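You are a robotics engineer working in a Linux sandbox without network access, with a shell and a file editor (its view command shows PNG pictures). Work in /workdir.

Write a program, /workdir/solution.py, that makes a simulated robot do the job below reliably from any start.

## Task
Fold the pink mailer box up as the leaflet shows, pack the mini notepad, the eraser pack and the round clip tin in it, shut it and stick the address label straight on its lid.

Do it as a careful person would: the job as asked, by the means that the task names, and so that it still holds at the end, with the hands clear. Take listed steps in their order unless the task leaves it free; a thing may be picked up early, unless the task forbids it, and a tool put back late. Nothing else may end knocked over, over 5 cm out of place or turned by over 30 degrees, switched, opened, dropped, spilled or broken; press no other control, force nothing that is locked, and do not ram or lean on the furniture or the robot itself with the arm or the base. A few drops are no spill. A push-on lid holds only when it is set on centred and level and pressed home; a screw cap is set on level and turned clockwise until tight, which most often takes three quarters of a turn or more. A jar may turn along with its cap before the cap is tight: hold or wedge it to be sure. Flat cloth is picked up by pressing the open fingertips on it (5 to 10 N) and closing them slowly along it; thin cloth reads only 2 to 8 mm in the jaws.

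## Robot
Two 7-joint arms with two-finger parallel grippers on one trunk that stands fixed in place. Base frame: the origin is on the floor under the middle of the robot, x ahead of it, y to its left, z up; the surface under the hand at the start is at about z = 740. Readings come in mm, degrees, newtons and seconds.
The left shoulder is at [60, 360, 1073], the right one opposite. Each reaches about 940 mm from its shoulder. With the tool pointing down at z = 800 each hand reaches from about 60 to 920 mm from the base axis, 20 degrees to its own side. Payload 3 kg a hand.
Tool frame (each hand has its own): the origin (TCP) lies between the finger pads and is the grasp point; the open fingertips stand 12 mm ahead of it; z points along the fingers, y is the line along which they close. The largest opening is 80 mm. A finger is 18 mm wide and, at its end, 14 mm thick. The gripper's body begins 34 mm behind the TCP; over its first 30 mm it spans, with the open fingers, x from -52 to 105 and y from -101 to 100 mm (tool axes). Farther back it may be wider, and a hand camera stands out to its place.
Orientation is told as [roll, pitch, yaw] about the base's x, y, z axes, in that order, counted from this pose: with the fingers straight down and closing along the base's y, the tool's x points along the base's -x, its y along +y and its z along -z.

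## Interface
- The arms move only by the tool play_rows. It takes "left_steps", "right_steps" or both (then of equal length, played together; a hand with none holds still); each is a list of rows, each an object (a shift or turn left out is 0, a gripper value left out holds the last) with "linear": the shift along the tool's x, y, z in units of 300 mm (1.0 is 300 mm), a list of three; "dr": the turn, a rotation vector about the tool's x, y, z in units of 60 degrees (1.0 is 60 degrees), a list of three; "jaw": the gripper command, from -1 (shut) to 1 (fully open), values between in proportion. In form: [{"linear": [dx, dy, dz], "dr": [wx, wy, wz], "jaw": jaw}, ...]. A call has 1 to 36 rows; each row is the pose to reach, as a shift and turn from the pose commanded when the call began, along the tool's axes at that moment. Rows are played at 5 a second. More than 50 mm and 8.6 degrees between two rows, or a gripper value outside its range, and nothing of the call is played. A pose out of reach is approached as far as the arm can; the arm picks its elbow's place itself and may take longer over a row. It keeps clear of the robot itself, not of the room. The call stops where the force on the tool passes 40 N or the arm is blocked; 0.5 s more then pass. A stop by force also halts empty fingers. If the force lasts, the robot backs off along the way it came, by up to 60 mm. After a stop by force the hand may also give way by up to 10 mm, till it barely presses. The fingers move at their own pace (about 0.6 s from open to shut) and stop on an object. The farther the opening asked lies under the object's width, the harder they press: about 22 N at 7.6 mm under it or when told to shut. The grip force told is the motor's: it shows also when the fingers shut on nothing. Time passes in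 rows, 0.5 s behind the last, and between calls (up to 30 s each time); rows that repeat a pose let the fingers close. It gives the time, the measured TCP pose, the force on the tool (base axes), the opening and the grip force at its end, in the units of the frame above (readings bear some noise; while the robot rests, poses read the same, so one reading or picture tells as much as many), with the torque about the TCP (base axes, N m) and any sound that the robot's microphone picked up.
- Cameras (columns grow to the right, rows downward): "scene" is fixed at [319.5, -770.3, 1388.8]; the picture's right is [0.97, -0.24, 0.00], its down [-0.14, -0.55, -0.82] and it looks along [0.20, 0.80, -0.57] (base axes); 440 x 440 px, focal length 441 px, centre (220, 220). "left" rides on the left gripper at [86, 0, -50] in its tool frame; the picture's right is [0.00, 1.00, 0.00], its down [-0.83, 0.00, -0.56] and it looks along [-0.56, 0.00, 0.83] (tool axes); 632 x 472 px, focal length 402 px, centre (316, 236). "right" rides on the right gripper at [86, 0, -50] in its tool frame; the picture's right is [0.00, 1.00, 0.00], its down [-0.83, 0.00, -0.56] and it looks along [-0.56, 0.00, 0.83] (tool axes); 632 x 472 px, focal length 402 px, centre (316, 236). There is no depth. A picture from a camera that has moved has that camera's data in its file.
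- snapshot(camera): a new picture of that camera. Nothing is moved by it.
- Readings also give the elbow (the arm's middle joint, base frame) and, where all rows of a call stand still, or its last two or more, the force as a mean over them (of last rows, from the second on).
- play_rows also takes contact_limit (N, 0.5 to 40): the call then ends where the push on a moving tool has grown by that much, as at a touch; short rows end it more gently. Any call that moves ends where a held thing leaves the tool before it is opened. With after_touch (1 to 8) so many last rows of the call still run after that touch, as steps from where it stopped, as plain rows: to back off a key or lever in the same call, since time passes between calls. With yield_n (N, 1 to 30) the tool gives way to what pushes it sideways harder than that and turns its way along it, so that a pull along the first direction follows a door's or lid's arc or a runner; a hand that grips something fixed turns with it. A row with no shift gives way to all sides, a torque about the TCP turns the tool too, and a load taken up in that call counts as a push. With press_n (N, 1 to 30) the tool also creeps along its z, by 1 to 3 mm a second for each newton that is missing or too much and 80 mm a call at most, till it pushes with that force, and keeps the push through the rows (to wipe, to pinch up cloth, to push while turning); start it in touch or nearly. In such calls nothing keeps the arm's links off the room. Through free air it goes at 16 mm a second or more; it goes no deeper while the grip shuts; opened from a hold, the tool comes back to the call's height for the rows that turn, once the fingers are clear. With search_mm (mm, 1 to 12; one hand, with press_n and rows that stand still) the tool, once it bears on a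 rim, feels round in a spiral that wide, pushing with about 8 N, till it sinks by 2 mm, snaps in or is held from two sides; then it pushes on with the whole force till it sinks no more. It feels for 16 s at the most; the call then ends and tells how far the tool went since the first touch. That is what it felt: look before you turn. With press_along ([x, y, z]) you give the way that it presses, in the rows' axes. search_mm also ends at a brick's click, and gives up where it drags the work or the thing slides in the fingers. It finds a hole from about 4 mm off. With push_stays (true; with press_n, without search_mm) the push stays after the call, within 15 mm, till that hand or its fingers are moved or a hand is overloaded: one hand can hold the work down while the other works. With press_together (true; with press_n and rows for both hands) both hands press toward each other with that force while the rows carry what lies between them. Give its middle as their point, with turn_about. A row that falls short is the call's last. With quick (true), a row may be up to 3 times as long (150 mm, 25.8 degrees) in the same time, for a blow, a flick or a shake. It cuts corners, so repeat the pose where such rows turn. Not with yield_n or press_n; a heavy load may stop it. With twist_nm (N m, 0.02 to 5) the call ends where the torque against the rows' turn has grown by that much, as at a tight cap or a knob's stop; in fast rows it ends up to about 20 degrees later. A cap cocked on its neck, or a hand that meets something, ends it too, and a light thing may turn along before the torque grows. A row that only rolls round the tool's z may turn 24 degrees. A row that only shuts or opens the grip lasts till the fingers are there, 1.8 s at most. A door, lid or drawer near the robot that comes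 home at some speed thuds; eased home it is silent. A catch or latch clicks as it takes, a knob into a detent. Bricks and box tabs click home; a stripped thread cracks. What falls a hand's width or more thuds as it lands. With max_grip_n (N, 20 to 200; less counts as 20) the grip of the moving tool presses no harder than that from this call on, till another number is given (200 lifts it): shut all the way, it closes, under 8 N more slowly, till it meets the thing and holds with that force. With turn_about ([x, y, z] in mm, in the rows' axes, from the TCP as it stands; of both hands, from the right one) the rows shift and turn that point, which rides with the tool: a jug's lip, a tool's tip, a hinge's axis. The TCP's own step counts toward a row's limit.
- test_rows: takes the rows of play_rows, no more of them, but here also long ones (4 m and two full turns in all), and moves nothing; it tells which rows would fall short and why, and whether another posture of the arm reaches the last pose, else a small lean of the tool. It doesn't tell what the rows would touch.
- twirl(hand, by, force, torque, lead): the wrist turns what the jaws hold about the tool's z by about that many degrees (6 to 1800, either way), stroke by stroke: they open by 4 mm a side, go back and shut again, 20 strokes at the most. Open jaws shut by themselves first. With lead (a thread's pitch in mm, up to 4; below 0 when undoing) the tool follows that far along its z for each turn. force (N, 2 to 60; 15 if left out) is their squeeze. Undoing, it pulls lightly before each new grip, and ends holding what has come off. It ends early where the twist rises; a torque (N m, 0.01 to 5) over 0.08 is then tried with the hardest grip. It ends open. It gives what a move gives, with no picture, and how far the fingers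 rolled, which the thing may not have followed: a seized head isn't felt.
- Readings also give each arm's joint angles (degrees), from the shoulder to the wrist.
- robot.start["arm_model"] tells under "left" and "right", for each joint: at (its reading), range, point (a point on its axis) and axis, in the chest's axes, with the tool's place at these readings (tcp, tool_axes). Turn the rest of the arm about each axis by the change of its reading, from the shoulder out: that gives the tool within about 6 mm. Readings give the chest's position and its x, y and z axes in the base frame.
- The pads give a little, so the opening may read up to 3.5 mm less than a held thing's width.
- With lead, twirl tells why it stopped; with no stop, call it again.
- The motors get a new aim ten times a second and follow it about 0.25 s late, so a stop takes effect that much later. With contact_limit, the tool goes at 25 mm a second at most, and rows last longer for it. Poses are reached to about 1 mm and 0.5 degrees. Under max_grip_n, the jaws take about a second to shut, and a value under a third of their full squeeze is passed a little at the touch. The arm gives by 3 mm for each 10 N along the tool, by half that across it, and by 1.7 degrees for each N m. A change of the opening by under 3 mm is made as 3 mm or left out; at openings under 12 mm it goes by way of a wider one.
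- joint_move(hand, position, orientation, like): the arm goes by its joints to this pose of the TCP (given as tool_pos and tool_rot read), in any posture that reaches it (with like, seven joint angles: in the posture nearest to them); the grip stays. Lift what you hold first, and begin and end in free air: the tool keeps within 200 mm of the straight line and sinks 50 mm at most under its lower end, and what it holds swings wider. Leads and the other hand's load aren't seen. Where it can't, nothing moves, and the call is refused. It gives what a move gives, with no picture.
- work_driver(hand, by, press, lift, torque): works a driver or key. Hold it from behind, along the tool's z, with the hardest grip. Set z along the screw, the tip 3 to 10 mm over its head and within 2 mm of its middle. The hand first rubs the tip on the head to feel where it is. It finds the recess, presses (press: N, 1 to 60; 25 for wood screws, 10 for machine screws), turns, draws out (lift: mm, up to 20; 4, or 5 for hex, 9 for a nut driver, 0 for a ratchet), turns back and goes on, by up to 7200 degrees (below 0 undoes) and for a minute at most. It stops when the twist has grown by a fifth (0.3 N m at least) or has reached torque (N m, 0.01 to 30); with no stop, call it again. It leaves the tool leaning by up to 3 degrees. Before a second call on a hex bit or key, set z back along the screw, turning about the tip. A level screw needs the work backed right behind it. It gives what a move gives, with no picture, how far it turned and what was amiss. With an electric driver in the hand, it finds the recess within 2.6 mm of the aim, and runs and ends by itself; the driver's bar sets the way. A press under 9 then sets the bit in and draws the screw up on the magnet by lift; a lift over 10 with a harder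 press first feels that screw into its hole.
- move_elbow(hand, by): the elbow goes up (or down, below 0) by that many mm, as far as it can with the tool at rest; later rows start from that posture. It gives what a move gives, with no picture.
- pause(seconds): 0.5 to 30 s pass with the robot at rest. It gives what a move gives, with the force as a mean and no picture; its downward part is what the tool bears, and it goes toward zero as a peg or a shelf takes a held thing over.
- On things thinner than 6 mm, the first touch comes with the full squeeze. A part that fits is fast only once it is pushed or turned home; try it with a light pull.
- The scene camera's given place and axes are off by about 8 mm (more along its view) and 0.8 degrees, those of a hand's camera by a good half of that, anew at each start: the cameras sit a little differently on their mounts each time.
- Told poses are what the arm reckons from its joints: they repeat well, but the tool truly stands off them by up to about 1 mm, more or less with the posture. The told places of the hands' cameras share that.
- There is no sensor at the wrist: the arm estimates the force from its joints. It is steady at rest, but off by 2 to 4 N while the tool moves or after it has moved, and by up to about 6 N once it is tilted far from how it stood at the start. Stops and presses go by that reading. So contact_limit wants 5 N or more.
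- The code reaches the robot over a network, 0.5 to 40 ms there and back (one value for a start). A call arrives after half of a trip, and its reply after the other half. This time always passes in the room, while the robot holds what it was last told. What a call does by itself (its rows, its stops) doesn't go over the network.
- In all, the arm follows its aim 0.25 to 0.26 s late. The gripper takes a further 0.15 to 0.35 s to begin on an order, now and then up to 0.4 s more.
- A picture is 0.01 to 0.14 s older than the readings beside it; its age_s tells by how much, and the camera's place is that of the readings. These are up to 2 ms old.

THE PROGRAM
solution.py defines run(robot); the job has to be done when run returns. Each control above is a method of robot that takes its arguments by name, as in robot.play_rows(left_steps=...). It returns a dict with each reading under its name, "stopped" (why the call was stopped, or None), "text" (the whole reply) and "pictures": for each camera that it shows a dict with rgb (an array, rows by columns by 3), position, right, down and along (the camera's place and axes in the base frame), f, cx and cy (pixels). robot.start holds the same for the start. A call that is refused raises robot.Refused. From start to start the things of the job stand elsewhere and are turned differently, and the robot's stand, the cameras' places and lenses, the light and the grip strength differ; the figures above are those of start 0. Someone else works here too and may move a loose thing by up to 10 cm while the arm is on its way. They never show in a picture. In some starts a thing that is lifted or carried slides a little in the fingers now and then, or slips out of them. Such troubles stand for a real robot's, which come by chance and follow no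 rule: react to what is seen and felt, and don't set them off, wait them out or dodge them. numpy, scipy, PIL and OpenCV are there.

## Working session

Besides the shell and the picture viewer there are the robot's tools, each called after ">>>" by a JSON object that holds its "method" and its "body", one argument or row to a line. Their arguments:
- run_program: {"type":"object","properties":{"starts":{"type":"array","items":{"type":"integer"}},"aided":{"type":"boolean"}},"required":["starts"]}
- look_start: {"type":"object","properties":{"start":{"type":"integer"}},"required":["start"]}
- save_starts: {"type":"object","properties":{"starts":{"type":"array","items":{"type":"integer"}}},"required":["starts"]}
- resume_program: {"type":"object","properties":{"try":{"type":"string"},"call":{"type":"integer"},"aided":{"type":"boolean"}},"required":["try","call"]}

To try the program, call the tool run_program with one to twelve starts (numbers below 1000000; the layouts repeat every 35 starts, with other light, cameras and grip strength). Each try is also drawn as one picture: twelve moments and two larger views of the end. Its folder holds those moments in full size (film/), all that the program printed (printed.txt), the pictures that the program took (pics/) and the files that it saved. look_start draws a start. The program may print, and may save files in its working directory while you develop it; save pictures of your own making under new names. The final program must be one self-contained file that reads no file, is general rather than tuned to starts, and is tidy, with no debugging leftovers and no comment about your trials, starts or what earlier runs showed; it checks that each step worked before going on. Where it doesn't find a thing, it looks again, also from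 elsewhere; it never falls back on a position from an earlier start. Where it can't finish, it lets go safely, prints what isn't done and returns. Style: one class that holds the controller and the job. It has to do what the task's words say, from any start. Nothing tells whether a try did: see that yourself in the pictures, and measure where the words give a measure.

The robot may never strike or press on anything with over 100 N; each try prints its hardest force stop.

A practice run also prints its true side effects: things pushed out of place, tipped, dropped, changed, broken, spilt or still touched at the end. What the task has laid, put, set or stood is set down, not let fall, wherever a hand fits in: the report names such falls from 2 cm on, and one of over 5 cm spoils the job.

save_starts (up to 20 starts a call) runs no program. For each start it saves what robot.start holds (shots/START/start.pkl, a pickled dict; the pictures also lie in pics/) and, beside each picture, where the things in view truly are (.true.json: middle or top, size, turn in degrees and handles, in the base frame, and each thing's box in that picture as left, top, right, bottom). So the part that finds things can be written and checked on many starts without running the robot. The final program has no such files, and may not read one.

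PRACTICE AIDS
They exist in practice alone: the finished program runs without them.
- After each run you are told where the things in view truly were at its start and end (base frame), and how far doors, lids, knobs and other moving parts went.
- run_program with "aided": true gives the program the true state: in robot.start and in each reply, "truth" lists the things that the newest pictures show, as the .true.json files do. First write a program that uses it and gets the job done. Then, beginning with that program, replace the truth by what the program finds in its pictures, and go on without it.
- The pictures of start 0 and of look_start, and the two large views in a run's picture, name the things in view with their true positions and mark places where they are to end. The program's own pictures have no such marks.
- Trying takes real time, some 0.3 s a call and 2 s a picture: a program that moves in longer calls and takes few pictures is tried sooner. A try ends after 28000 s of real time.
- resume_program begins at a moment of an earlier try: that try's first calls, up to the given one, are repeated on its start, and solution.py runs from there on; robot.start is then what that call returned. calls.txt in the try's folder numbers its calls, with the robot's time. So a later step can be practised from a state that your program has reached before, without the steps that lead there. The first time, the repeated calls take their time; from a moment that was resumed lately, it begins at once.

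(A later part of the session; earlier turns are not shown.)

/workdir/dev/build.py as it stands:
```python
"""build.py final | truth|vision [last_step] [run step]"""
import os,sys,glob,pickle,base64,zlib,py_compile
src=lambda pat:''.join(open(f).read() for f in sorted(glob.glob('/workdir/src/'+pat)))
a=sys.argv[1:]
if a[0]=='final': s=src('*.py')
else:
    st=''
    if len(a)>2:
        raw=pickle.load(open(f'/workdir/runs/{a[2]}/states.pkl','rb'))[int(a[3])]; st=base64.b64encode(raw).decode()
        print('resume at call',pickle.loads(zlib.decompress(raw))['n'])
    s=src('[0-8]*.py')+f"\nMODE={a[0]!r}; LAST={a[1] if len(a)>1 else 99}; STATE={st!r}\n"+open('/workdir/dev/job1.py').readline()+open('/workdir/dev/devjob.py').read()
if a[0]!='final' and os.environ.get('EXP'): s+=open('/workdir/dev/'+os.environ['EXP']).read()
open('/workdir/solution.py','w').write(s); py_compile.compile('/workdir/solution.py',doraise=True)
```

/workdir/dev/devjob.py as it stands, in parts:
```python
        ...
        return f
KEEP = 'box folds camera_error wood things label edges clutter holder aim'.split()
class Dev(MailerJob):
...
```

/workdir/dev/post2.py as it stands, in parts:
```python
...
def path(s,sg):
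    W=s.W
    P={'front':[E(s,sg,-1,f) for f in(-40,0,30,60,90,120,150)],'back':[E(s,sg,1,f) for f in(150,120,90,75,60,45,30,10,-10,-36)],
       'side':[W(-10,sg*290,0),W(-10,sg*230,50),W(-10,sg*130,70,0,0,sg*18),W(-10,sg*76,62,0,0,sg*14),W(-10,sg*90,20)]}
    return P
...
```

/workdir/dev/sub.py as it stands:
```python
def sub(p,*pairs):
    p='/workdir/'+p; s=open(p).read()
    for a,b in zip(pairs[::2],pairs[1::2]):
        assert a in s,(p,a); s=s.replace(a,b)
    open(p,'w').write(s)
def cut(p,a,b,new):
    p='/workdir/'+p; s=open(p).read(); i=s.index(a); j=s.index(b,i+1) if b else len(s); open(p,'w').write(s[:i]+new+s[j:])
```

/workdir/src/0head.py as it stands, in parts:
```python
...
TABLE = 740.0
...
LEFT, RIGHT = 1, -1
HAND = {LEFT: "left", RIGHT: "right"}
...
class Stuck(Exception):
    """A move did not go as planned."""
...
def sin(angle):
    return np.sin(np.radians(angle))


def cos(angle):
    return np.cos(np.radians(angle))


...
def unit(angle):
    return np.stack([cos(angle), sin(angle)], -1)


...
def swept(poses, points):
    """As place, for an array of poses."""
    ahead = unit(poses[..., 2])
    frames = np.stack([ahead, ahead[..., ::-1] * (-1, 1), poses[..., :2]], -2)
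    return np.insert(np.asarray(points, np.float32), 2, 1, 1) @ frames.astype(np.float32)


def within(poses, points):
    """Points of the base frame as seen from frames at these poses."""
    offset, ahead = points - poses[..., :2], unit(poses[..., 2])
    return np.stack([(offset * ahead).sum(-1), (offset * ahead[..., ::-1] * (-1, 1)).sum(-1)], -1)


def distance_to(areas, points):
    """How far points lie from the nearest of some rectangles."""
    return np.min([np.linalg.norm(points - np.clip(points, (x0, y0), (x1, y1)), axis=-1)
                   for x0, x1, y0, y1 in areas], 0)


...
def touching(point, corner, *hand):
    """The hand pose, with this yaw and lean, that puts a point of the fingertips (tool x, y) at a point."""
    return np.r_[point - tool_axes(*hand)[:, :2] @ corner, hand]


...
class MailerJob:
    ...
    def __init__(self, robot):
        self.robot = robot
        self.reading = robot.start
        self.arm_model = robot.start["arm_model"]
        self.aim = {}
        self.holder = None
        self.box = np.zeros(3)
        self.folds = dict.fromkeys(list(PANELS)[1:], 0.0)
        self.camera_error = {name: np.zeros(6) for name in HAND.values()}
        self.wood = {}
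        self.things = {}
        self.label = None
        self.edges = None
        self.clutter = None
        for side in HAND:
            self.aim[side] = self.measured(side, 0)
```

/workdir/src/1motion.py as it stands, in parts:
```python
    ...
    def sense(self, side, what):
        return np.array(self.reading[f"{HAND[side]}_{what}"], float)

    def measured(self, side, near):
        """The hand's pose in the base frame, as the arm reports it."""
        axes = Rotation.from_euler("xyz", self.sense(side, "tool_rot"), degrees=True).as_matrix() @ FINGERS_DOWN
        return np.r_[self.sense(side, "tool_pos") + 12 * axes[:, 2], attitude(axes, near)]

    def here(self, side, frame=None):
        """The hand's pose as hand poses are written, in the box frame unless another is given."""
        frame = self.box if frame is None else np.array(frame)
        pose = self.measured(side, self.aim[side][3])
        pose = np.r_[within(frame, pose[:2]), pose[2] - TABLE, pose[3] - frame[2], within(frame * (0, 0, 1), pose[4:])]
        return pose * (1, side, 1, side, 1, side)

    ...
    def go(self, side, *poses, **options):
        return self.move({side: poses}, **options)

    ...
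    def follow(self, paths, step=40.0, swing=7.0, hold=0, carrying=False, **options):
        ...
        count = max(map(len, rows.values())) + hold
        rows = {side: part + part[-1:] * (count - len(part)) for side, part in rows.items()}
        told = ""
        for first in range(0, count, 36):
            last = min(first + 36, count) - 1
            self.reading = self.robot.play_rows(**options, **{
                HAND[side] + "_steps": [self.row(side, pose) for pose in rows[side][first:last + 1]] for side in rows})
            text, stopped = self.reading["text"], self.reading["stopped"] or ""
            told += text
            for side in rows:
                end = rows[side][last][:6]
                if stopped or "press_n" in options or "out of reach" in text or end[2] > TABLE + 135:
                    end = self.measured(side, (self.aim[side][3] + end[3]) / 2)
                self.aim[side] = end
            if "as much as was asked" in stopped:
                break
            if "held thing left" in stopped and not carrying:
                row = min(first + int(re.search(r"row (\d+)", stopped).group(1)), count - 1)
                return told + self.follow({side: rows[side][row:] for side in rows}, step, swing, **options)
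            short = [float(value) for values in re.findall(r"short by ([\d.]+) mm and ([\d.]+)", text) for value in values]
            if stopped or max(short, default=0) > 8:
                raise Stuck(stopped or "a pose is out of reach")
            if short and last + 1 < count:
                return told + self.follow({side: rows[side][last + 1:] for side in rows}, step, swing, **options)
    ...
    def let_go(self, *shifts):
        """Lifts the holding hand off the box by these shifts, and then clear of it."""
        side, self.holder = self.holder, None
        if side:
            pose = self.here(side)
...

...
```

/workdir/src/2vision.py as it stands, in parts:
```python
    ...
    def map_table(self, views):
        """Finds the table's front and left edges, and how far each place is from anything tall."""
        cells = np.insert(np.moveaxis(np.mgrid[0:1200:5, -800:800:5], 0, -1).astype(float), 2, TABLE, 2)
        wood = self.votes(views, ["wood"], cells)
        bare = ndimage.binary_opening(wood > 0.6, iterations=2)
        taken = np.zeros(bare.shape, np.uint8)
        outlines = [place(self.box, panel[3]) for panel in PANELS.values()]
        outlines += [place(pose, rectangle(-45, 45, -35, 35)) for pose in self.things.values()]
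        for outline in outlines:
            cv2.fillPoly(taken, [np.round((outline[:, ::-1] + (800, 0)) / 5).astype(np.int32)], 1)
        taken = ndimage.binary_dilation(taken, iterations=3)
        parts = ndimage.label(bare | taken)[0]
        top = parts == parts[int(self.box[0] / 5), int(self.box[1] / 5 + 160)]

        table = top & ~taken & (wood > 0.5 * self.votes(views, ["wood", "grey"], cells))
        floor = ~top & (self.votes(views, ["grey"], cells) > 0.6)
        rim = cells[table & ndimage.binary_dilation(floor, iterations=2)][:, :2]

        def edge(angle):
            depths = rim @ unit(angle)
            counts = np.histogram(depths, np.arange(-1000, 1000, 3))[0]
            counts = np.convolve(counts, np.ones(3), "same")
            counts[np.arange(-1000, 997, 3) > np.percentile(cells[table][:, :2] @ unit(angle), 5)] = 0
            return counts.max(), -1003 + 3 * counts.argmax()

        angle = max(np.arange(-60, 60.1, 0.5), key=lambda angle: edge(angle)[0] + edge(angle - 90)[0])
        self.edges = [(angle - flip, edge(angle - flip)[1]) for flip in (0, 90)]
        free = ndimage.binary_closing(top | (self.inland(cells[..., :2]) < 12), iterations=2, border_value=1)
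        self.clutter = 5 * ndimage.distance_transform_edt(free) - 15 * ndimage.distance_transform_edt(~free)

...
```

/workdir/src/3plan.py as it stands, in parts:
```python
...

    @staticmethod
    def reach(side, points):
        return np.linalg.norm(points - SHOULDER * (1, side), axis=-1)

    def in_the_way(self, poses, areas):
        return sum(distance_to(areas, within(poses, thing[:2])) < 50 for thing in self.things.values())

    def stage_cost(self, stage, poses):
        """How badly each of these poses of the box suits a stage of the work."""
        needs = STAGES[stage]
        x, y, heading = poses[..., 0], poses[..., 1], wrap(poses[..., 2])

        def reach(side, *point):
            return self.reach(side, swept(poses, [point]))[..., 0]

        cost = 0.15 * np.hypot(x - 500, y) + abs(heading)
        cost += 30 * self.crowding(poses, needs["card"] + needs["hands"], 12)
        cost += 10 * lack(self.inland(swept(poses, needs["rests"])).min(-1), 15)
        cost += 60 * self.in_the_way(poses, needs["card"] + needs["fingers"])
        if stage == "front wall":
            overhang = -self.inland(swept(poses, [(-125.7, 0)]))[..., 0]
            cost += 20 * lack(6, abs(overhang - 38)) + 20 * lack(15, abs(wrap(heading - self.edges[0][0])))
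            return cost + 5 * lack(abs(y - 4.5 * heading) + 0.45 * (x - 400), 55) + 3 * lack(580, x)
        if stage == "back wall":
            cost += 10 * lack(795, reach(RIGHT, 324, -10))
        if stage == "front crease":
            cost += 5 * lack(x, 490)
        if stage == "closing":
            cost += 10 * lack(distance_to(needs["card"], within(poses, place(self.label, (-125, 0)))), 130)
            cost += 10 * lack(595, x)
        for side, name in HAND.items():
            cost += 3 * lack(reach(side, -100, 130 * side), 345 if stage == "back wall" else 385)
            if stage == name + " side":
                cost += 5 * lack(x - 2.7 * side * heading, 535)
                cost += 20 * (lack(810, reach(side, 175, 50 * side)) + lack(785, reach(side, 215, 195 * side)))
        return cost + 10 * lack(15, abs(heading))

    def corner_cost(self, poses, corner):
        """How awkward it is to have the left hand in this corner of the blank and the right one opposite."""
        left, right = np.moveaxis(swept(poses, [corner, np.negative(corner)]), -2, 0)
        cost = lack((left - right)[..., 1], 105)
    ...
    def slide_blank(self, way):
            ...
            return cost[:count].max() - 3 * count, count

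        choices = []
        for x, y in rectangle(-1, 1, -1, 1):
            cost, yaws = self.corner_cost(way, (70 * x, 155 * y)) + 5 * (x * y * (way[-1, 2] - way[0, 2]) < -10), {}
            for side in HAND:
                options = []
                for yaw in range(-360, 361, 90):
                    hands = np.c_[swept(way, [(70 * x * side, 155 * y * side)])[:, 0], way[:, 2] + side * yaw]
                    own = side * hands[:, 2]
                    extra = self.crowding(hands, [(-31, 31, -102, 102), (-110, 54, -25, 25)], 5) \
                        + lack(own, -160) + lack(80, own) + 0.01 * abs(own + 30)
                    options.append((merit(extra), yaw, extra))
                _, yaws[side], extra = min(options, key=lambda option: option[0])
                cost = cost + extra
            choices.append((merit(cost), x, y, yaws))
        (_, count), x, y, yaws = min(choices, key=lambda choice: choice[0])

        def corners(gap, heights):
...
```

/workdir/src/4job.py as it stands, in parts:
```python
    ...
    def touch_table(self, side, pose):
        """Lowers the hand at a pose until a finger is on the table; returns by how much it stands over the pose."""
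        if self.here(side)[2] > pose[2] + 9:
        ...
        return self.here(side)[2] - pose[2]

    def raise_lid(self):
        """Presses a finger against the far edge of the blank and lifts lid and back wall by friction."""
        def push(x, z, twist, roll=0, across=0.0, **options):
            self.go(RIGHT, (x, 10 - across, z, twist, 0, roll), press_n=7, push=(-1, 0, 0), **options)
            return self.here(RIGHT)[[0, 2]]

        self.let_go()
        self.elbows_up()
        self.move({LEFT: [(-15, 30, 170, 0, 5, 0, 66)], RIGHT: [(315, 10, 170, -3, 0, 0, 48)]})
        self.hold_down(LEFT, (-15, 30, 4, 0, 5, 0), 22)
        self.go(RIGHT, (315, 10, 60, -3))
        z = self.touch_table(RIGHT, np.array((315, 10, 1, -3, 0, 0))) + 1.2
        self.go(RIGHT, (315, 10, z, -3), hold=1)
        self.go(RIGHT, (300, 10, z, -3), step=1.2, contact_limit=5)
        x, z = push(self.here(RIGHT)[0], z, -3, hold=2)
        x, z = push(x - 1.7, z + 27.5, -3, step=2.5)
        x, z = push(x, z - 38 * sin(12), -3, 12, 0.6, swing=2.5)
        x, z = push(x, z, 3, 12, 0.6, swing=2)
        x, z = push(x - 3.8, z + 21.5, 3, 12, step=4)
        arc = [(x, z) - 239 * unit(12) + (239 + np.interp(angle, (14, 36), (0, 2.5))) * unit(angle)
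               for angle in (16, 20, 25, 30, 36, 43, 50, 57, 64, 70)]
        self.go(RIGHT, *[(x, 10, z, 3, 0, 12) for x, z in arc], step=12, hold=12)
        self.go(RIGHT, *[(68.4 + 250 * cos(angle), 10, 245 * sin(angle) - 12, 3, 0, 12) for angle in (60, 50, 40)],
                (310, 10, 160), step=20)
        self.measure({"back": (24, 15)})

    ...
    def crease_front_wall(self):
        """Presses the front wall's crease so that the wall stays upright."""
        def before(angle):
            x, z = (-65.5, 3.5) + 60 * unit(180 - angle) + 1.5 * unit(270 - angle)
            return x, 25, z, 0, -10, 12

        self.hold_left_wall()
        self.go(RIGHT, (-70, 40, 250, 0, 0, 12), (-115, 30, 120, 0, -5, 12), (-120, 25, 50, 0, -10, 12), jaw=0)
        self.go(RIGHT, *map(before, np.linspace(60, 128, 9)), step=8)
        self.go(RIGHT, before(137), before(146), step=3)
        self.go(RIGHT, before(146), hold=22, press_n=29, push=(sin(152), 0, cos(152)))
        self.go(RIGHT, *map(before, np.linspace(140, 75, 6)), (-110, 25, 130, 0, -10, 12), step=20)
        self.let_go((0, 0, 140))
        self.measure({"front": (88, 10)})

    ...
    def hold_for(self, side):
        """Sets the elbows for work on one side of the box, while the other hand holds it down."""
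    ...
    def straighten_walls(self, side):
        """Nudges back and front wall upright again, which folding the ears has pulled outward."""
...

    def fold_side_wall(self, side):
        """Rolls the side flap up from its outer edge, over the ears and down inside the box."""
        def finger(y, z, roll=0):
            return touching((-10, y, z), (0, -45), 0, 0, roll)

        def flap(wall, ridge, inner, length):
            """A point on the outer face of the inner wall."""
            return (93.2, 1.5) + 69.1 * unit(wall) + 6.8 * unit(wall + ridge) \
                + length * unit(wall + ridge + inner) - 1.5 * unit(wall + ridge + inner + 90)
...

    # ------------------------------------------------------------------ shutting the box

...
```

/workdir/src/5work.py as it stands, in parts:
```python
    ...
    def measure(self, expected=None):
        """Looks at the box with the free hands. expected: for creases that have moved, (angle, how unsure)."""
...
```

```bash
cd /workdir; grep -h -o "[a-z_]*:[0-9]* .*heard.*" runs/07[68]*/log.txt | sed -E 's/ [lr]\[.*heard/ heard/' ; grep -h "heard" runs/0[4-7]*/printed.txt | sed -E 's/.*heard/heard/' | sort | uniq -c | sort -rn | head -5
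cat > /tmp/p.py <<'E'
import sys; sys.path.insert(0,'/workdir/dev')
from sub import *
sub('src/1motion.py','''                end = rows[side][last][:6]
                if stopped or "press_n" in options or "out of reach" in text or end[2] > TABLE + 135:
                    end = self.measured(side, (self.aim[side][3] + end[3]) / 2)
                self.aim[side] = end
''','''                end = rows[side][last][:6]
                now = self.measured(side, (self.aim[side][3] + end[3]) / 2)
                astray = np.linalg.norm((now - end)[:3]) > 2 and np.linalg.norm(self.sense(side, "wrist_force")) < 5
                lost = stopped or "press_n" in options or "out of reach" in text
                self.aim[side] = now if lost or astray or end[2] > TABLE + 135 else end
''','            told += text\n','            told += text\n            self.clicks += text.count("click")\n')
sub('src/0head.py',"        self.holder = None\n","        self.holder = None\n        self.clicks = 0\n")
sub('dev/devjob.py',"holder aim'","holder aim clicks'")
sub('src/2vision.py',"        self.clutter = 5 *","""        free &= distance_to([(-22, 105, -60, 60)], within(self.label, cells[..., :2])) > 0
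        self.clutter = 5 *""")
sub('src/3plan.py',"swept(way, [(70 * x * side, 155 * y * side)])","swept(way, [(72 * x * side, 160 * y * side)])","(-110, 54, -25, 25)], 5)","(-110, 54, -25, 25)], 15)")
sub('src/4job.py',"push=(sin(152), 0, cos(152))","push=(sin(163), 0, cos(163))")
cut('src/4job.py','    def fold_side_wall','    # ------------------------------------------------------------------ shutting','''    @staticmethod
    def on_flap(wall, bend, length, roll=0, shift=(0, 0)):
        """The pose with the inner finger's tip on the outer face of a side flap, which is bent at its ridge."""
        y, z = (93.2, 1.5) + 69.1 * unit(wall) + 6.8 * unit(wall + min(bend / 2, 12)) \\
            + length * unit(wall + bend) - 1.5 * unit(wall + bend + 90) + shift
        return touching((-10, y, z), (0, -45), 0, 0, roll)

    def lift_flap(self, side, start):
        """Presses a finger against the outer edge of a side flap and bends the flap up by friction."""
        self.go(side, self.on_flap(0, start, 67, -1, (12, 100)), self.on_flap(0, start, 67, -1, (12, 60)), jaw=62)
        error = np.zeros(2)
        if start < 15:
            pose = self.on_flap(0, 0, 77, -1)
            pose[2] += self.touch_table(side, pose) + 1.3
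            self.press_edge(side, pose, (0, -1, 0))
            error = (self.here(side) - self.on_flap(0, 0, 67, -1))[1:3]
        else:
            self.go(side, self.on_flap(0, start, 67, 0, (12, -10)), step=15)
        for stages in ([(4, 0, -0.3), (8, 0, -0.3), (14, 0, -0.3), (20, 1, 0), (27, 2.5, 0), (36, 4, 0), (45, 4, 1)],
                       [(55, 4, 4), (68, 3, 8), (78, 2, 14)]):
            poses = [self.on_flap(0, bend, 67 - squeeze, 0, error - (0, max(sink, 10) if start >= 15 else sink))
                     for bend, squeeze, sink in stages if bend > start]
            if poses:
                self.go(side, *poses, step=3)

    def fold_side_wall(self, side):
        """Rolls the side flap up, over the ears and down inside the box, and latches it."""
        name = HAND[side]
        wall, bend = self.folds[name + " wall"], min(self.folds[name + " ridge"] + self.folds[name + " inner wall"], 75)
        self.hold_for(side)
        if wall < 30:
            self.straighten_walls(side)
            self.lift_flap(side, bend)
        else:
            self.go(side, (-10, 200, 170), self.on_flap(wall, bend - 15, 42, 18, (20, 50)), jaw=62)
        self.go(side, *[self.on_flap(angle, 81, length, roll) for angle, length, roll in
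                        ((0, 45, 8), (12, 41, 14), (25, 40, 17), (45, 40, 18), (65, 40, 18), (80, 41, 18), (90, 42, 18))
                        if wall < 30 or angle > wall - 20], step=6, swing=3)
        self.go(side, (-10, 76, 62, 0, 0, 14, 48), step=3, hold=2)
        if self.here(-side)[2] < 15:
            self.let_go((-3, 0, 12), (-3, 80, 16), (-10, 100, 120))
        else:
            self.let_go((-3, 0, 55), (-10, 100, 100))
        self.go(side, (-10, 74, 52, 0, 0, 5, 44), (-10, 74, 42), (-10, 74, 31), step=3)
        self.go(side, (-10, 81, 31, 0, 0, 0, 30), step=3, hold=2)
        self.go(side, (-10, 87, 31, 0, 0, 0, 18), step=3, hold=2)
        self.go(side, (-10, 89.8, 31, 0, 0, 0, 0), step=3, hold=7)
        if self.sense(side, "width") > 6.5:
            for opening in (7.5, 12, 7.5, 6):
                if not self.clicks:
                    self.press_ridge_home(side, opening)
            self.press_ridge_home(side, 12)
        self.go(side, (-10, 89.8, 31, 0, 0, 0, 24), hold=4)
        self.go(side, (-10, 84, 31, 0, 0, 0, 40), hold=4)
        self.go(side, (-10, 84, 130), (-20, 200, 170))
        self.measure({name + " wall": (90, 5), name + " ridge": (90, 15), name + " inner wall": (90, 15)})

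    def press_ridge_home(self, side, opening):
        """With the double wall between the fingers, presses it down so that its tabs click into the floor."""
        self.go(side, (-10, 89.8, 31, 0, 0, 0, opening), step=3, hold=6)
        for z in (21, 17, 14.5):
            self.go(side, (-10, 89.8, z), step=2, hold=2)
            if self.sense(side, "wrist_force")[2] > 27:
                break
        self.go(side, (-10, 89.8, 31), step=3)

''')
sub('src/4job.py','''    def raise_lid(self):''','''    def press_edge(self, side, pose, direction):
        """From a pose just over the table, moves on until the finger presses against an edge of the blank."""
        ahead = np.r_[direction, 0, 0, 0]
        self.go(side, pose, hold=1)
        self.go(side, pose + 16 * ahead, step=1.2, contact_limit=5)
        for _ in range(4):
            gone = (self.here(side) - pose) @ ahead
            self.go(side, pose + gone * ahead, hold=2, press_n=7, push=direction)
            if (self.here(side) - pose) @ ahead < gone + 3:
                return
        raise Stuck("the finger does not meet the edge of the blank")

    def raise_lid(self):''','''        self.go(RIGHT, (315, 10, z, -3), hold=1)
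        self.go(RIGHT, (300, 10, z, -3), step=1.2, contact_limit=5)
        x, z = push(self.here(RIGHT)[0], z, -3, hold=2)
''','''        self.press_edge(RIGHT, np.array((315, 10, z, -3, 0, 0)), (-1, 0, 0))
        x, z = self.here(RIGHT)[[0, 2]]
''')
sub('src/5work.py','''            yield f"fold the {name} wall", lambda: self.fold_side_wall(side), \\
                lambda: folds[name + " ridge"] + folds[name + " inner wall"] > 170, None''','''            self.clicks = 0
            yield f"fold the {name} wall", lambda: self.fold_side_wall(side), lambda: self.clicks, None''')
E
python /tmp/p.py; python dev/build.py truth
```

```text
latch:1166 heard: click, click
latch:1166 heard: click, click
latch:1166 heard: click, click
      3 heard: click, click
```

```bash
cd /workdir && wc -l src/* dev/*.py && ls runs | tail -8 && cat src/0head.py
```

```text
   216 src/0head.py
   165 src/1motion.py
   257 src/2vision.py
   203 src/3plan.py
   459 src/4job.py
    92 src/5work.py
     4 src/9run.py
    46 dev/arm.py
    39 dev/barm.py
    13 dev/build.py
     9 dev/chk2.py
    16 dev/chkear.py
    88 dev/cl.py
    26 dev/col.py
    82 dev/devjob.py
    55 dev/dry.py
    10 dev/dry2.py
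     9 dev/e1.py
    19 dev/fork.py
    18 dev/geo.py
   317 dev/job1.py
    16 dev/lay.py
    33 dev/lib0.py
    98 dev/lib1.py
    23 dev/maps.py
    16 dev/mont.py
    35 dev/optear.py
    22 dev/optear2.py
    44 dev/optear3.py
    18 dev/ortho.py
    18 dev/ov.py
    30 dev/paths.py
    21 dev/post.py
    17 dev/post2.py
    44 dev/post3.py
    21 dev/post4.py
     5 dev/post5.py
    10 dev/sheet.py
     4 dev/st.py
     7 dev/sub.py
    14 dev/t1.py
    18 dev/t2.py
    16 dev/t3.py
    17 dev/t4.py
    23 dev/t5.py
    18 dev/t6.py
    11 dev/tr.py
    23 dev/vis.py
  2765 total
075_start32
076_start0
076_start24
076_start32
077_start24
078_start0
078_start24
078_start32
"""Folds a mailer box from its flat blank, packs three things in it, shuts it and labels it.

Lengths are in mm, angles in degrees, forces in N.

Box frame: origin on the table under the middle of the box's floor, x towards the lid, y to the left.
Hand pose: (x, y, z, yaw, lean_x, lean_y, opening); x, y, z is the point between the fingertips, and the
lean tells by how much and which way the wrist stands off the vertical above that point.
A side is +1 (left) or -1 (right). Hand poses are written for the left hand and mirrored for the right one.
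"""
import re

import cv2
import numpy as np
from scipy import ndimage, sparse
from scipy.sparse.csgraph import dijkstra
from scipy.spatial.transform import Rotation

TABLE = 740.0
BASE = (0.0, 0.0, 0.0)
SHOULDER = np.array([60.0, 360.0])
LEFT, RIGHT = 1, -1
HAND = {LEFT: "left", RIGHT: "right"}
FINGERS_DOWN = np.diag([-1.0, 1.0, -1.0])
ELBOW_OUT, ELBOW_UP, ELBOW_IN = -45, 0, 65
LOOK = (-25, 185, 275, -60, -5, 9, 80)
SURVEY = ((470, 250, 350, 0, 22, 0, 80), (600, 200, 260, -90), (600, 230, 270), (600, 180, 270, 90, 0, 25),
          (560, 200, 320, 0, 25))

# Colours as (log red/green, log blue/green), relative to the table's wood.
COLOURS = {"wood": (0.0, 0.0), "card": (0.13, 0.40), "grey": (-0.19, 0.35), "violet": (0.05, 0.85),
           "notepad": (0.0, -0.55), "eraser pack": (-0.62, 0.11), "tin": (-0.58, 0.60)}
THINGS = {"notepad": (72.0, 50.0), "eraser pack": (62.0, 42.0), "tin": (49.0, 49.0)}

# What each stage needs, as rectangles (x0, x1, y0, y1) and points of the box frame. card: where the box lies;
# fingers: where fingers come down to the table; hands: where the hands pass low; rests: what must lie on the table.
FLAT = [(-126, 235, -143, 143), (-58, 58, -239, 239), (235, 298, -78, 78)]
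STAGES = {
    "front wall": {"card": FLAT + [(-90, 90, -175, 175)], "fingers": [], "hands": [(-220, -60, -90, 90)],
                   "rests": [(-50, -30), (-50, 30)]},
    "back wall": {"card": FLAT, "fingers": [(297, 335, -65, 45)], "hands": [(290, 365, -125, 105)],
                  "rests": [(-20, -15), (-40, 204)]},
    "front crease": {"card": [(-126, 80, -143, 143), (-58, 58, -239, 239)], "fingers": [],
                     "hands": [(-190, 20, -200, 80), (-110, 110, 160, 290)], "rests": [(-20, -15), (-40, 204)]},
    "right side": {"card": [(-80, 80, -143, 143), (-58, 58, -239, 239)], "fingers": [(-25, 5, -345, -236)],
                   "hands": [(-125, 50, -395, -140), (30, 200, -300, -140)], "rests": [(-20, -250), (-20, 150)]},
    "left side": {"card": [(-80, 80, -100, 143), (-58, 58, 0, 239)], "fingers": [(-25, 5, 236, 345)],
                  "hands": [(-125, 50, -220, 395), (30, 200, 140, 300)], "rests": [(-20, 255), (-25, -93)]},
    "closing": {"card": [(-60, 60, -95, 95)], "fingers": [(-140, 145, -180, 180), (-35, 145, -225, 225)],
                "hands": [(-110, 215, -230, 230)], "rests": [(-45, 93), (-45, -93)]}}

# How an ear is pushed round, by its angle: the hand's yaw and lean, the point pushed (up the wall, out along
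# the ear) and the angle of the wall that carries the ear.
EAR_PATHS = {
    "front": np.array([(-40, 0, -18, 3, 30, 44, 90), (0, 0, -18, 3, 30, 44, 90), (25, 0, -18, 6, 30, 45, 90),
                       (50, 0, -16, 10, 30, 45, 90), (75, 0, -10, 12, 30, 45, 90), (100, 0, -4, 12, 30, 44, 90),
                       (125, 0, 2, 12, 30, 42, 86), (160, 0, 12, 10, 30, 37, 78)]),
    "back": np.array([(-36, -127, 23, 29, 38, 42, 87), (-10, -111, 9, 35, 38, 42, 88), (10, -93, -2, 39, 38, 42, 90),
                      (30, -69, -12, 36, 37, 43, 90), (45, -47, -17, 34, 37, 43, 90), (60, -25, -23, 27, 37, 42, 90),
                      (75, -6, -24, 17, 39, 42, 90), (90, 10, -25, 13, 41, 42, 90), (110, 11, -18, 5, 44, 43, 87),
                      (130, 3, -21, 2, 42, 39, 82), (160, -8, -30, 2, 40, 38, 76)])}

# Where each thing goes in the box (x, y), and how it is held: turn against its long side, offset and lean of the hand.
PACKING = {"notepad": (0, 33, 0, 0, 0), "eraser pack": (26, -28, 90, 14, 8), "tin": (-22, -30, 0, 0, 0)}


class Stuck(Exception):
    """A move did not go as planned."""


class Unfinished(Exception):
    """A step of the job could not be done."""


def sin(angle):
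    return np.sin(np.radians(angle))


def cos(angle):
    return np.cos(np.radians(angle))


def wrap(angle, period=360.0):
    return (angle + period / 2) % period - period / 2


def unit(angle):
    return np.stack([cos(angle), sin(angle)], -1)


def turn(axis, angle):
    """Rotation matrix about a unit axis."""
    k = np.array([[0, -axis[2], axis[1]], [axis[2], 0, -axis[0]], [-axis[1], axis[0], 0]], float)
    return np.eye(3) + sin(angle) * k + (1 - cos(angle)) * k @ k


def rz(angle):
    return turn((0, 0, 1), angle)


def rotation(vector):
    angle = np.linalg.norm(vector)
    return turn(np.asarray(vector) / angle, angle) if angle > 1e-9 else np.eye(3)


def place(pose, points):
    """Points of a frame lying at (x, y, heading) on the table, in the base frame."""
    return np.asarray(points, float) @ rz(pose[2])[:2, :2].T + pose[:2]


def swept(poses, points):
    """As place, for an array of poses."""
    ahead = unit(poses[..., 2])
    frames = np.stack([ahead, ahead[..., ::-1] * (-1, 1), poses[..., :2]], -2)
    return np.insert(np.asarray(points, np.float32), 2, 1, 1) @ frames.astype(np.float32)


def within(poses, points):
    """Points of the base frame as seen from frames at these poses."""
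    offset, ahead = points - poses[..., :2], unit(poses[..., 2])
    return np.stack([(offset * ahead).sum(-1), (offset * ahead[..., ::-1] * (-1, 1)).sum(-1)], -1)


def distance_to(areas, points):
    """How far points lie from the nearest of some rectangles."""
    return np.min([np.linalg.norm(points - np.clip(points, (x0, y0), (x1, y1)), axis=-1)
                   for x0, x1, y0, y1 in areas], 0)


def lack(value, least):
    return np.maximum(least - value, 0)


def tool_axes(yaw, lean_x, lean_y):
    return rotation((-lean_y, lean_x, 0)) @ rz(yaw) @ FINGERS_DOWN


def attitude(axes, near):
    """Yaw (the one nearest to a given yaw) and lean of a tool with these axes."""
    lean = -axes[:2, 2] / max(np.linalg.norm(axes[:2, 2]), 1e-9) * np.degrees(np.arccos(np.clip(-axes[2, 2], -1, 1)))
    level = rotation((lean[1], -lean[0], 0)) @ axes @ FINGERS_DOWN
    return near + wrap(np.degrees(np.arctan2(level[1, 0], level[0, 0])) - near), *lean


def touching(point, corner, *hand):
    """The hand pose, with this yaw and lean, that puts a point of the fingertips (tool x, y) at a point."""
    return np.r_[point - tool_axes(*hand)[:, :2] @ corner, hand]


def rectangle(x0, x1, y0, y1):
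    return [(x0, y0), (x1, y0), (x1, y1), (x0, y1)]


def mirrored(half):
    return half + [(x, -y) for x, y in half[::-1]]


def along_outline(corners, step):
    """Evenly spread points on a closed outline, and the direction of the outline at each."""
    corners = np.asarray(corners, float)
    points, directions = [], []
    for a, b in zip(corners, np.roll(corners, -1, 0)):
        length = np.linalg.norm(b - a)
        count = max(int(round(length / step)), 1)
        points += [a + (b - a) * (k + 0.5) / count for k in range(count)]
        directions += [(b - a) / length] * count
    return np.array(points), np.array(directions)


def blank_panels():
    """name: (parent, point on the crease, direction away from the parent, outline in the flat blank)."""
    panels = {
        "floor": (None, None, None, rectangle(-56.4, 56.4, -93.2, 93.2)),
        "front": ("floor", (-56.5, 0), (-1, 0), mirrored([(-56.5, 90), (-125.7, 90), (-125.7, 11), (-119, 7.7),
                                                          (-115.4, 3)])),
        "back": ("floor", (56.4, 0), (1, 0), rectangle(56.4, 125.4, -90, 90)),
        "lid": ("back", (125.4, 0), (1, 0), rectangle(125.4, 234.9, -83, 83)),
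        "tuck": ("lid", (234.9, 0), (1, 0), mirrored([(234.9, 78), (279, 78), (291, 72), (297.6, 59)]))}
    ear = np.array([(59.5, 90), (123.7, 90), (121.7, 118), (107.5, 142.7), (63, 142.7), (59.5, 139)])
    wing = [(127, 83), (228.5, 83), (207.5, 142.3), (174, 142.3), (158, 131), (144.7, 118.7), (135, 106), (129, 93)]
    inner = [(-54, 169.1), (54, 169.1), (51, 236), (41, 236), (38.5, 239), (20.5, 239), (18, 236),
             (-18, 236), (-20.5, 239), (-38.5, 239), (-41, 236), (-51, 236)]
    for side, name in HAND.items():
        for part, parent, crease, outline in (
                ("back ear", "back", 90, ear), ("front ear", "front", 90, ear * (-1, 1)),
                ("wall", "floor", 93.2, rectangle(-58, 58, 93.2, 162.3)),
                ("ridge", name + " wall", 162.3, rectangle(-55, 55, 162.3, 169.1)),
                ("inner wall", name + " ridge", 169.1, inner),
                ("wing", "lid", 83, wing)):
            panels[f"{name} {part}"] = (parent, (0, side * crease), (0, side), np.array(outline) * (1, side))
    return {name: (*panel[:3], np.array(panel[3], float)) for name, panel in panels.items()}


PANELS = blank_panels()


class MailerJob:
    """The controller of both arms, what the cameras tell about the table, and the steps of the job."""

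    def __init__(self, robot):
        self.robot = robot
        self.reading = robot.start
        self.arm_model = robot.start["arm_model"]
        self.aim = {}
        self.holder = None
        self.clicks = 0
        self.box = np.zeros(3)
        self.folds = dict.fromkeys(list(PANELS)[1:], 0.0)
        self.camera_error = {name: np.zeros(6) for name in HAND.values()}
        self.wood = {}
        self.things = {}
        self.label = None
        self.edges = None
        self.clutter = None
        for side in HAND:
            self.aim[side] = self.measured(side, 0)
```

```bash
cd /workdir && cat src/2vision.py
```

```text
    # ------------------------------------------------------------------ pictures

    def view(self, picture, name):
        """A picture with its pixels sorted by colour, and a map of how pink they are."""
        rgb = cv2.GaussianBlur(np.asarray(picture["rgb"], np.float32), (0, 0), 0.8) + 3
        chroma = cv2.blur(rgb, (3, 3))
        chroma = np.log(chroma[..., ::2] / chroma[..., 1:2])
        if name not in self.wood:
            wood = np.array([0.2, -0.4])
            for radius in (0.2, 0.12, 0.08):
                wood = np.median(chroma[np.linalg.norm(chroma - wood, axis=2) < radius], 0)
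            self.wood[name] = wood
        chroma -= self.wood[name]
        distance = np.stack([np.linalg.norm(chroma - colour, axis=2) for colour in COLOURS.values()])
        red, blue = np.exp(-self.wood[name] - COLOURS["grey"])
        pink = (rgb[..., 0] * red + 0.55 * rgb[..., 2] * blue - 1.55 * rgb[..., 1]) / 0.37
        return {"name": name, "position": np.array(picture["position"], float), "f": picture["f"],
                "axes": np.array([picture[axis] for axis in ("right", "down", "along")], float),
                "centre": np.array([picture["cx"], picture["cy"]]) - 0.5, "light": rgb[..., 1],
                "colour": distance.argmin(0), "pink": pink}

    def snap(self, side):
        name = HAND[side]
        return self.view(self.robot.snapshot(camera=name)["pictures"][name], name)

    @staticmethod
    def pixels_of(view, colour):
        return view["colour"] == list(COLOURS).index(colour)

    def camera(self, view):
        error = self.camera_error[view["name"]]
        return view["position"] + error[:3] @ view["axes"], rotation(error[3:]) @ view["axes"]

    def project(self, view, points):
        position, axes = self.camera(view)
        local = (points - position) @ axes.T
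        return view["centre"] + view["f"] * local[..., :2] / np.maximum(local[..., 2:], 1.0)

    def on_plane(self, view, pixels, height):
        """Where the rays through these pixels meet the level plane at a height over the table."""
        position, axes = self.camera(view)
        rays = np.c_[(pixels - view["centre"]) / view["f"], np.ones(len(pixels))] @ axes
        return (position + rays * (TABLE + height - position[2]) / np.minimum(rays[:, 2:], -0.05))[:, :2]

    @staticmethod
    def sample(image, pixels, outside=0.0):
        at = np.clip(pixels, -9, 9999).astype(np.float32).reshape(-1, pixels.shape[-2], 2)
        values = cv2.remap(image.astype(np.float32), at, None, cv2.INTER_LINEAR, borderValue=outside)
        return values.reshape(pixels.shape[:-1])

    def votes(self, views, colours, points):
        """For each point, in how many views it shows one of the colours."""
        return sum(self.sample(sum(self.pixels_of(view, colour) for colour in colours),
                               self.project(view, points)) for view in views)

    # ------------------------------------------------------------------ measuring the box

    def panel_frames(self):
        """For each panel the turn and shift that take its points from the flat blank to the base frame."""
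        frames = {"floor": (rz(self.box[2]), np.r_[self.box[:2], TABLE])}
        for name, (parent, point, out, _) in list(PANELS.items())[1:]:
            fold, crease = turn((out[1], -out[0], 0), self.folds[name]), np.r_[point, 1.5]
            matrix, shift = frames[parent]
            frames[name] = matrix @ fold, matrix @ (crease - fold @ crease) + shift
        return [np.array(part) for part in zip(*frames.values())]

    def match_outline(self, view, reach):
        """Pairs points of the box's expected outline with the pink edge found within reach (pixels) of them.

        Returns panel numbers, points in the blank, outward normals and found pixels, and the number of
        outline points that lie in the picture."""
        position = self.camera(view)[0]
        covered = np.zeros(view["pink"].shape, np.uint8)
        parts = []
        for number, (matrix, shift, panel) in enumerate(zip(*self.panel_frames(), PANELS.values())):
            face = 3.0 * (matrix[:, 2] @ (position - shift) > 1.5)
            corners = np.c_[panel[3], np.full(len(panel[3]), face)] @ matrix.T + shift
            if ((corners - position) @ view["axes"][2]).min() < 15:
                continue
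            cv2.fillPoly(covered, [np.round(self.project(view, corners) * 8).astype(np.int32)], 1, shift=3)
            points, directions = along_outline(panel[3], 6.0)
            points = np.c_[points, np.full(len(points), face)]
            pixels = self.project(view, points @ matrix.T + shift)
            ahead = self.project(view, points @ matrix.T + shift + directions @ matrix.T[:2]) - pixels
            normals = ahead[:, ::-1] * (1, -1) / np.maximum(np.linalg.norm(ahead, axis=1, keepdims=True), 1e-6)
            parts.append((np.full(len(points), number), points, normals, pixels))
        numbers, points, normals, pixels = (np.concatenate(part) for part in zip(*parts))
        near = self.sample(covered, pixels[:, None] + np.array([-5, -2.5, 2.5, 5])[:, None] * normals[:, None], 0.5)
        normals *= np.sign(near[:, :2].sum(1) - near[:, 2:].sum(1))[:, None]
        keep = abs(near[:, :2].sum(1) - near[:, 2:].sum(1)) > 1.9
        numbers, points, normals, pixels = numbers[keep], points[keep], normals[keep], pixels[keep]
        if not keep.any():
            return numbers, points, normals, pixels, 0

        steps = np.arange(-reach - 4, reach + 4.1, 0.5)
        line = pixels[:, None] + steps[:, None] * normals[:, None]
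        pink, light = self.sample(view["pink"], line, np.nan), self.sample(view["light"], line, 1.0)
        inner, outer = pink[:, :-16] + pink[:, 3:-13], pink[:, 16:] + pink[:, 13:-3]
        scale = light[:, :-16] + light[:, 3:-13]
        drop = (pink[:, 6:-10] - pink[:, 10:-6]) / scale * (1 - 0.5 * (steps[8:-8] / reach) ** 2)
        drop = np.where((inner > 0.55 * scale) & (outer < 0.4 * inner), drop, -1.0)
        best, rows = drop.argmax(1), np.arange(len(drop))
        found = drop[rows, best] > 0
        window = best[:, None] + np.arange(2, 15)
        level = (2 * pink[rows[:, None], window] - outer[rows, best, None]) \
            / np.maximum(inner - outer, 1e-3)[rows, best, None]
        offset = steps[best + 2] - 0.25 + 0.5 * np.clip(level, 0, 1).sum(1)
        found &= np.isfinite(offset)
        target = pixels + offset[:, None] * normals
        return numbers[found], points[found], normals[found], target[found], len(found)

    def fit_box(self, views, loose, reaches=(20, 10, 5, 3), calibrate=False):
        """Moves the box's model onto the views. loose: how unsure each crease's angle is beforehand.

        Returns the share of the outline that was found where the model has it, and how unsure the
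        place and each loose crease remain."""
        names = list(loose)
        cameras = list(self.camera_error) if calibrate else []
        spread = np.r_[40, 40, 15, [loose[name] for name in names], [4, 4, 9, 0.5, 0.5, 0.5] * len(cameras)]
        prior = np.r_[self.box, [self.folds[name] for name in names], np.zeros(6 * len(cameras))]
        values = prior.copy()

        def misfit(values):
            self.box = values[:3].copy()
            self.folds.update(zip(names, values[3:]))
            self.camera_error.update(zip(cameras, values[3 + len(names):].reshape(-1, 6).copy()))
            matrices, shifts = self.panel_frames()
            return np.concatenate([
                ((self.project(view, np.einsum("nij,nj->ni", matrices[numbers], points) + shifts[numbers])
                  - target) * normals).sum(1) for view, (numbers, points, normals, target, _) in zip(views, matches)])

        for reach in reaches:
            matches = [self.match_outline(view, reach) for view in views]
            for _ in range(3):
                error = misfit(values)
                slopes = np.array([misfit(values + step) - error for step in np.eye(len(values)) * 0.01]).T * 100
                weight = 1 / (1 + (error / (0.3 * reach)) ** 2) ** 2 / 9
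                normal = slopes.T @ (slopes * weight[:, None]) + np.diag(spread ** -2.0)
                values = values - np.linalg.solve(normal, slopes.T @ (weight * error) + (values - prior) / spread ** 2)
            error = misfit(values)
        unsure = np.sqrt(np.diag(np.linalg.inv(normal)))
        share = (abs(error) < 2.5).sum() / max(sum(match[4] for match in matches), 1)
        return share, {"place": np.linalg.norm(unsure[:3] * (1, 1, 2)), **dict(zip(names, unsure[3:]))}

    def search_box(self, views, shifts, turns):
        """Puts the box's model where, of these shifts and turns, it best covers what is pink."""
        inside = []
        for matrix, shift, panel in zip(*self.panel_frames(), PANELS.values()):
            middle = panel[3].mean(0)
            points = middle + 0.8 * (along_outline(panel[3], 45.0)[0].reshape(-1, 2) - middle)
            inside += list(np.c_[points, np.full(len(points), 1.5)] @ matrix.T + shift)
        inside = np.array(inside) - np.r_[self.box[:2], 0]
        moves = np.array([(self.box[0] + x, self.box[1] + y, 0) for x in shifts for y in shifts])
        marks = [self.pixels_of(view, "card") - 1.0 * self.pixels_of(view, "wood") for view in views]
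        scores = np.array([sum(self.sample(mark, self.project(view, inside @ rz(angle).T + moves[:, None])).sum(1)
                               for view, mark in zip(views, marks)) for angle in turns])
        angle, move = np.unravel_index(scores.argmax(), scores.shape)
        self.box = np.r_[moves[move, :2], wrap(self.box[2] + turns[angle])]

    # ------------------------------------------------------------------ measuring the rest of the table

    def patches(self, view, mask, height, area):
        """Outlines, on a level plane, of the whole patches of a mask that have about this area."""
        mask = cv2.medianBlur(mask.astype(np.uint8), 3)
        mask = ndimage.binary_fill_holes(cv2.morphologyEx(mask, cv2.MORPH_CLOSE, np.ones((5, 5), np.uint8)))
        size = 1 + 2 * min(int(6 * view["f"] / (view["position"][2] - TABLE - height)), 15)
        disc = cv2.getStructuringElement(cv2.MORPH_ELLIPSE, (size, size))
        mask = cv2.morphologyEx(mask.astype(np.uint8), cv2.MORPH_OPEN, disc)
        for contour in cv2.findContours(mask, cv2.RETR_EXTERNAL, cv2.CHAIN_APPROX_SIMPLE)[0]:
            pixels = cv2.convexHull(contour)[:, 0]
            if len(pixels) > 3 and pixels.min() > 0 and (pixels.max(0) < np.array(mask.shape[::-1]) - 1).all():
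                outline = self.on_plane(view, pixels, height).astype(np.float32)
                if 0.75 < cv2.contourArea(outline) / area < 1.7:
                    yield outline

    def find_thing(self, name, views):
        """The pose (x, y, direction of the long side) of a thing that lies flat, or None."""
        size = np.array(THINGS[name])
        found = []
        for view in views:
            position = self.camera(view)[0]
            area = size.prod() * (np.pi / 4 if name == "tin" else 1)
            for outline in self.patches(view, self.pixels_of(view, name), 16, area):
                middle, sides, angle = cv2.minAreaRect(outline)
                near_side = (position[:2] - middle) * 16 / (position[2] - TABLE)
                if name == "tin":
                    angles = [np.degrees(np.arctan2(near_side[1], near_side[0]))]
                else:
                    angles = [angle, angle + 90]
                for angle in angles:
                    axes = unit(np.array([angle, angle + 90]))
                    low, high, seen = (outline @ axes.T).min(0), (outline @ axes.T).max(0), axes @ near_side
                    excess = high - low - size
                    misfit = abs(excess - np.clip(excess, 0, abs(seen))).max()
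                    if misfit < 6:
                        middle = ((low + high) / 2 - np.clip(seen / 3, -1, 1) * excess / 2) @ axes
                        found.append((misfit + np.linalg.norm(position - [*middle, TABLE]) / 100, *middle, angle))
        return np.array(min(found)[1:]) if found else None

    def find_label(self, views, height=75.0):
        """The pose of the label; on the feeder its heading points from the free end into the feeder."""
        found = []
        for view in views:
            bright = np.percentile(view["light"][self.pixels_of(view, "wood") | self.pixels_of(view, "card")], 60)
            paper = ~self.pixels_of(view, "wood") & (abs(view["pink"]) < 0.3 * view["light"])
            for gain in (1.1, 1.35):
                for outline in self.patches(view, paper & (view["light"] > gain * bright), height, 64 * 80):
                    middle, sides, angle = cv2.minAreaRect(outline)
                    angle += 90 * (sides[1] > sides[0])
                    misfit = abs(np.sort(sides) - (64, 80)).max()
                    ends = np.array([place(np.r_[middle, angle + flip], rectangle(55, 85, -35, 35)) for flip in (0, 180)])
                    light = self.sample(view["light"], self.project(view, np.insert(ends, 2, TABLE + height, 2)), 255)
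                    if misfit < 7:
                        distance = np.linalg.norm(self.camera(view)[0] - [*middle, TABLE + height])
                        found.append((misfit + distance / 100, *middle, wrap(angle + 180 * light.mean(1).argmin())))
        return np.array(min(found)[1:]) if found else None

    def map_table(self, views):
        """Finds the table's front and left edges, and how far each place is from anything tall."""
        cells = np.insert(np.moveaxis(np.mgrid[0:1200:5, -800:800:5], 0, -1).astype(float), 2, TABLE, 2)
        wood = self.votes(views, ["wood"], cells)
        bare = ndimage.binary_opening(wood > 0.6, iterations=2)
        taken = np.zeros(bare.shape, np.uint8)
        outlines = [place(self.box, panel[3]) for panel in PANELS.values()]
        outlines += [place(pose, rectangle(-45, 45, -35, 35)) for pose in self.things.values()]
        for outline in outlines:
            cv2.fillPoly(taken, [np.round((outline[:, ::-1] + (800, 0)) / 5).astype(np.int32)], 1)
        taken = ndimage.binary_dilation(taken, iterations=3)
        parts = ndimage.label(bare | taken)[0]
        top = parts == parts[int(self.box[0] / 5), int(self.box[1] / 5 + 160)]

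        table = top & ~taken & (wood > 0.5 * self.votes(views, ["wood", "grey"], cells))
        floor = ~top & (self.votes(views, ["grey"], cells) > 0.6)
        rim = cells[table & ndimage.binary_dilation(floor, iterations=2)][:, :2]

        def edge(angle):
            depths = rim @ unit(angle)
            counts = np.histogram(depths, np.arange(-1000, 1000, 3))[0]
            counts = np.convolve(counts, np.ones(3), "same")
            counts[np.arange(-1000, 997, 3) > np.percentile(cells[table][:, :2] @ unit(angle), 5)] = 0
            return counts.max(), -1003 + 3 * counts.argmax()

        angle = max(np.arange(-60, 60.1, 0.5), key=lambda angle: edge(angle)[0] + edge(angle - 90)[0])
        self.edges = [(angle - flip, edge(angle - flip)[1]) for flip in (0, 90)]
        free = ndimage.binary_closing(top | (self.inland(cells[..., :2]) < 12), iterations=2, border_value=1)
        free &= distance_to([(-22, 105, -60, 60)], within(self.label, cells[..., :2])) > 0
        self.clutter = 5 * ndimage.distance_transform_edt(free) - 15 * ndimage.distance_transform_edt(~free)

    def inland(self, points):
        """How far points lie inside the table's front and left edges."""
        return np.minimum(*[points @ unit(angle) - depth for angle, depth in self.edges])

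    def room(self, points):
        """How far points are from the tall things on the table."""
        rows, columns = (points[..., 0] / 5 + 0.5).astype(np.int16), (points[..., 1] / 5 + 160.5).astype(np.int16)
        return self.clutter[rows.clip(0, 239), columns.clip(0, 319)]
```

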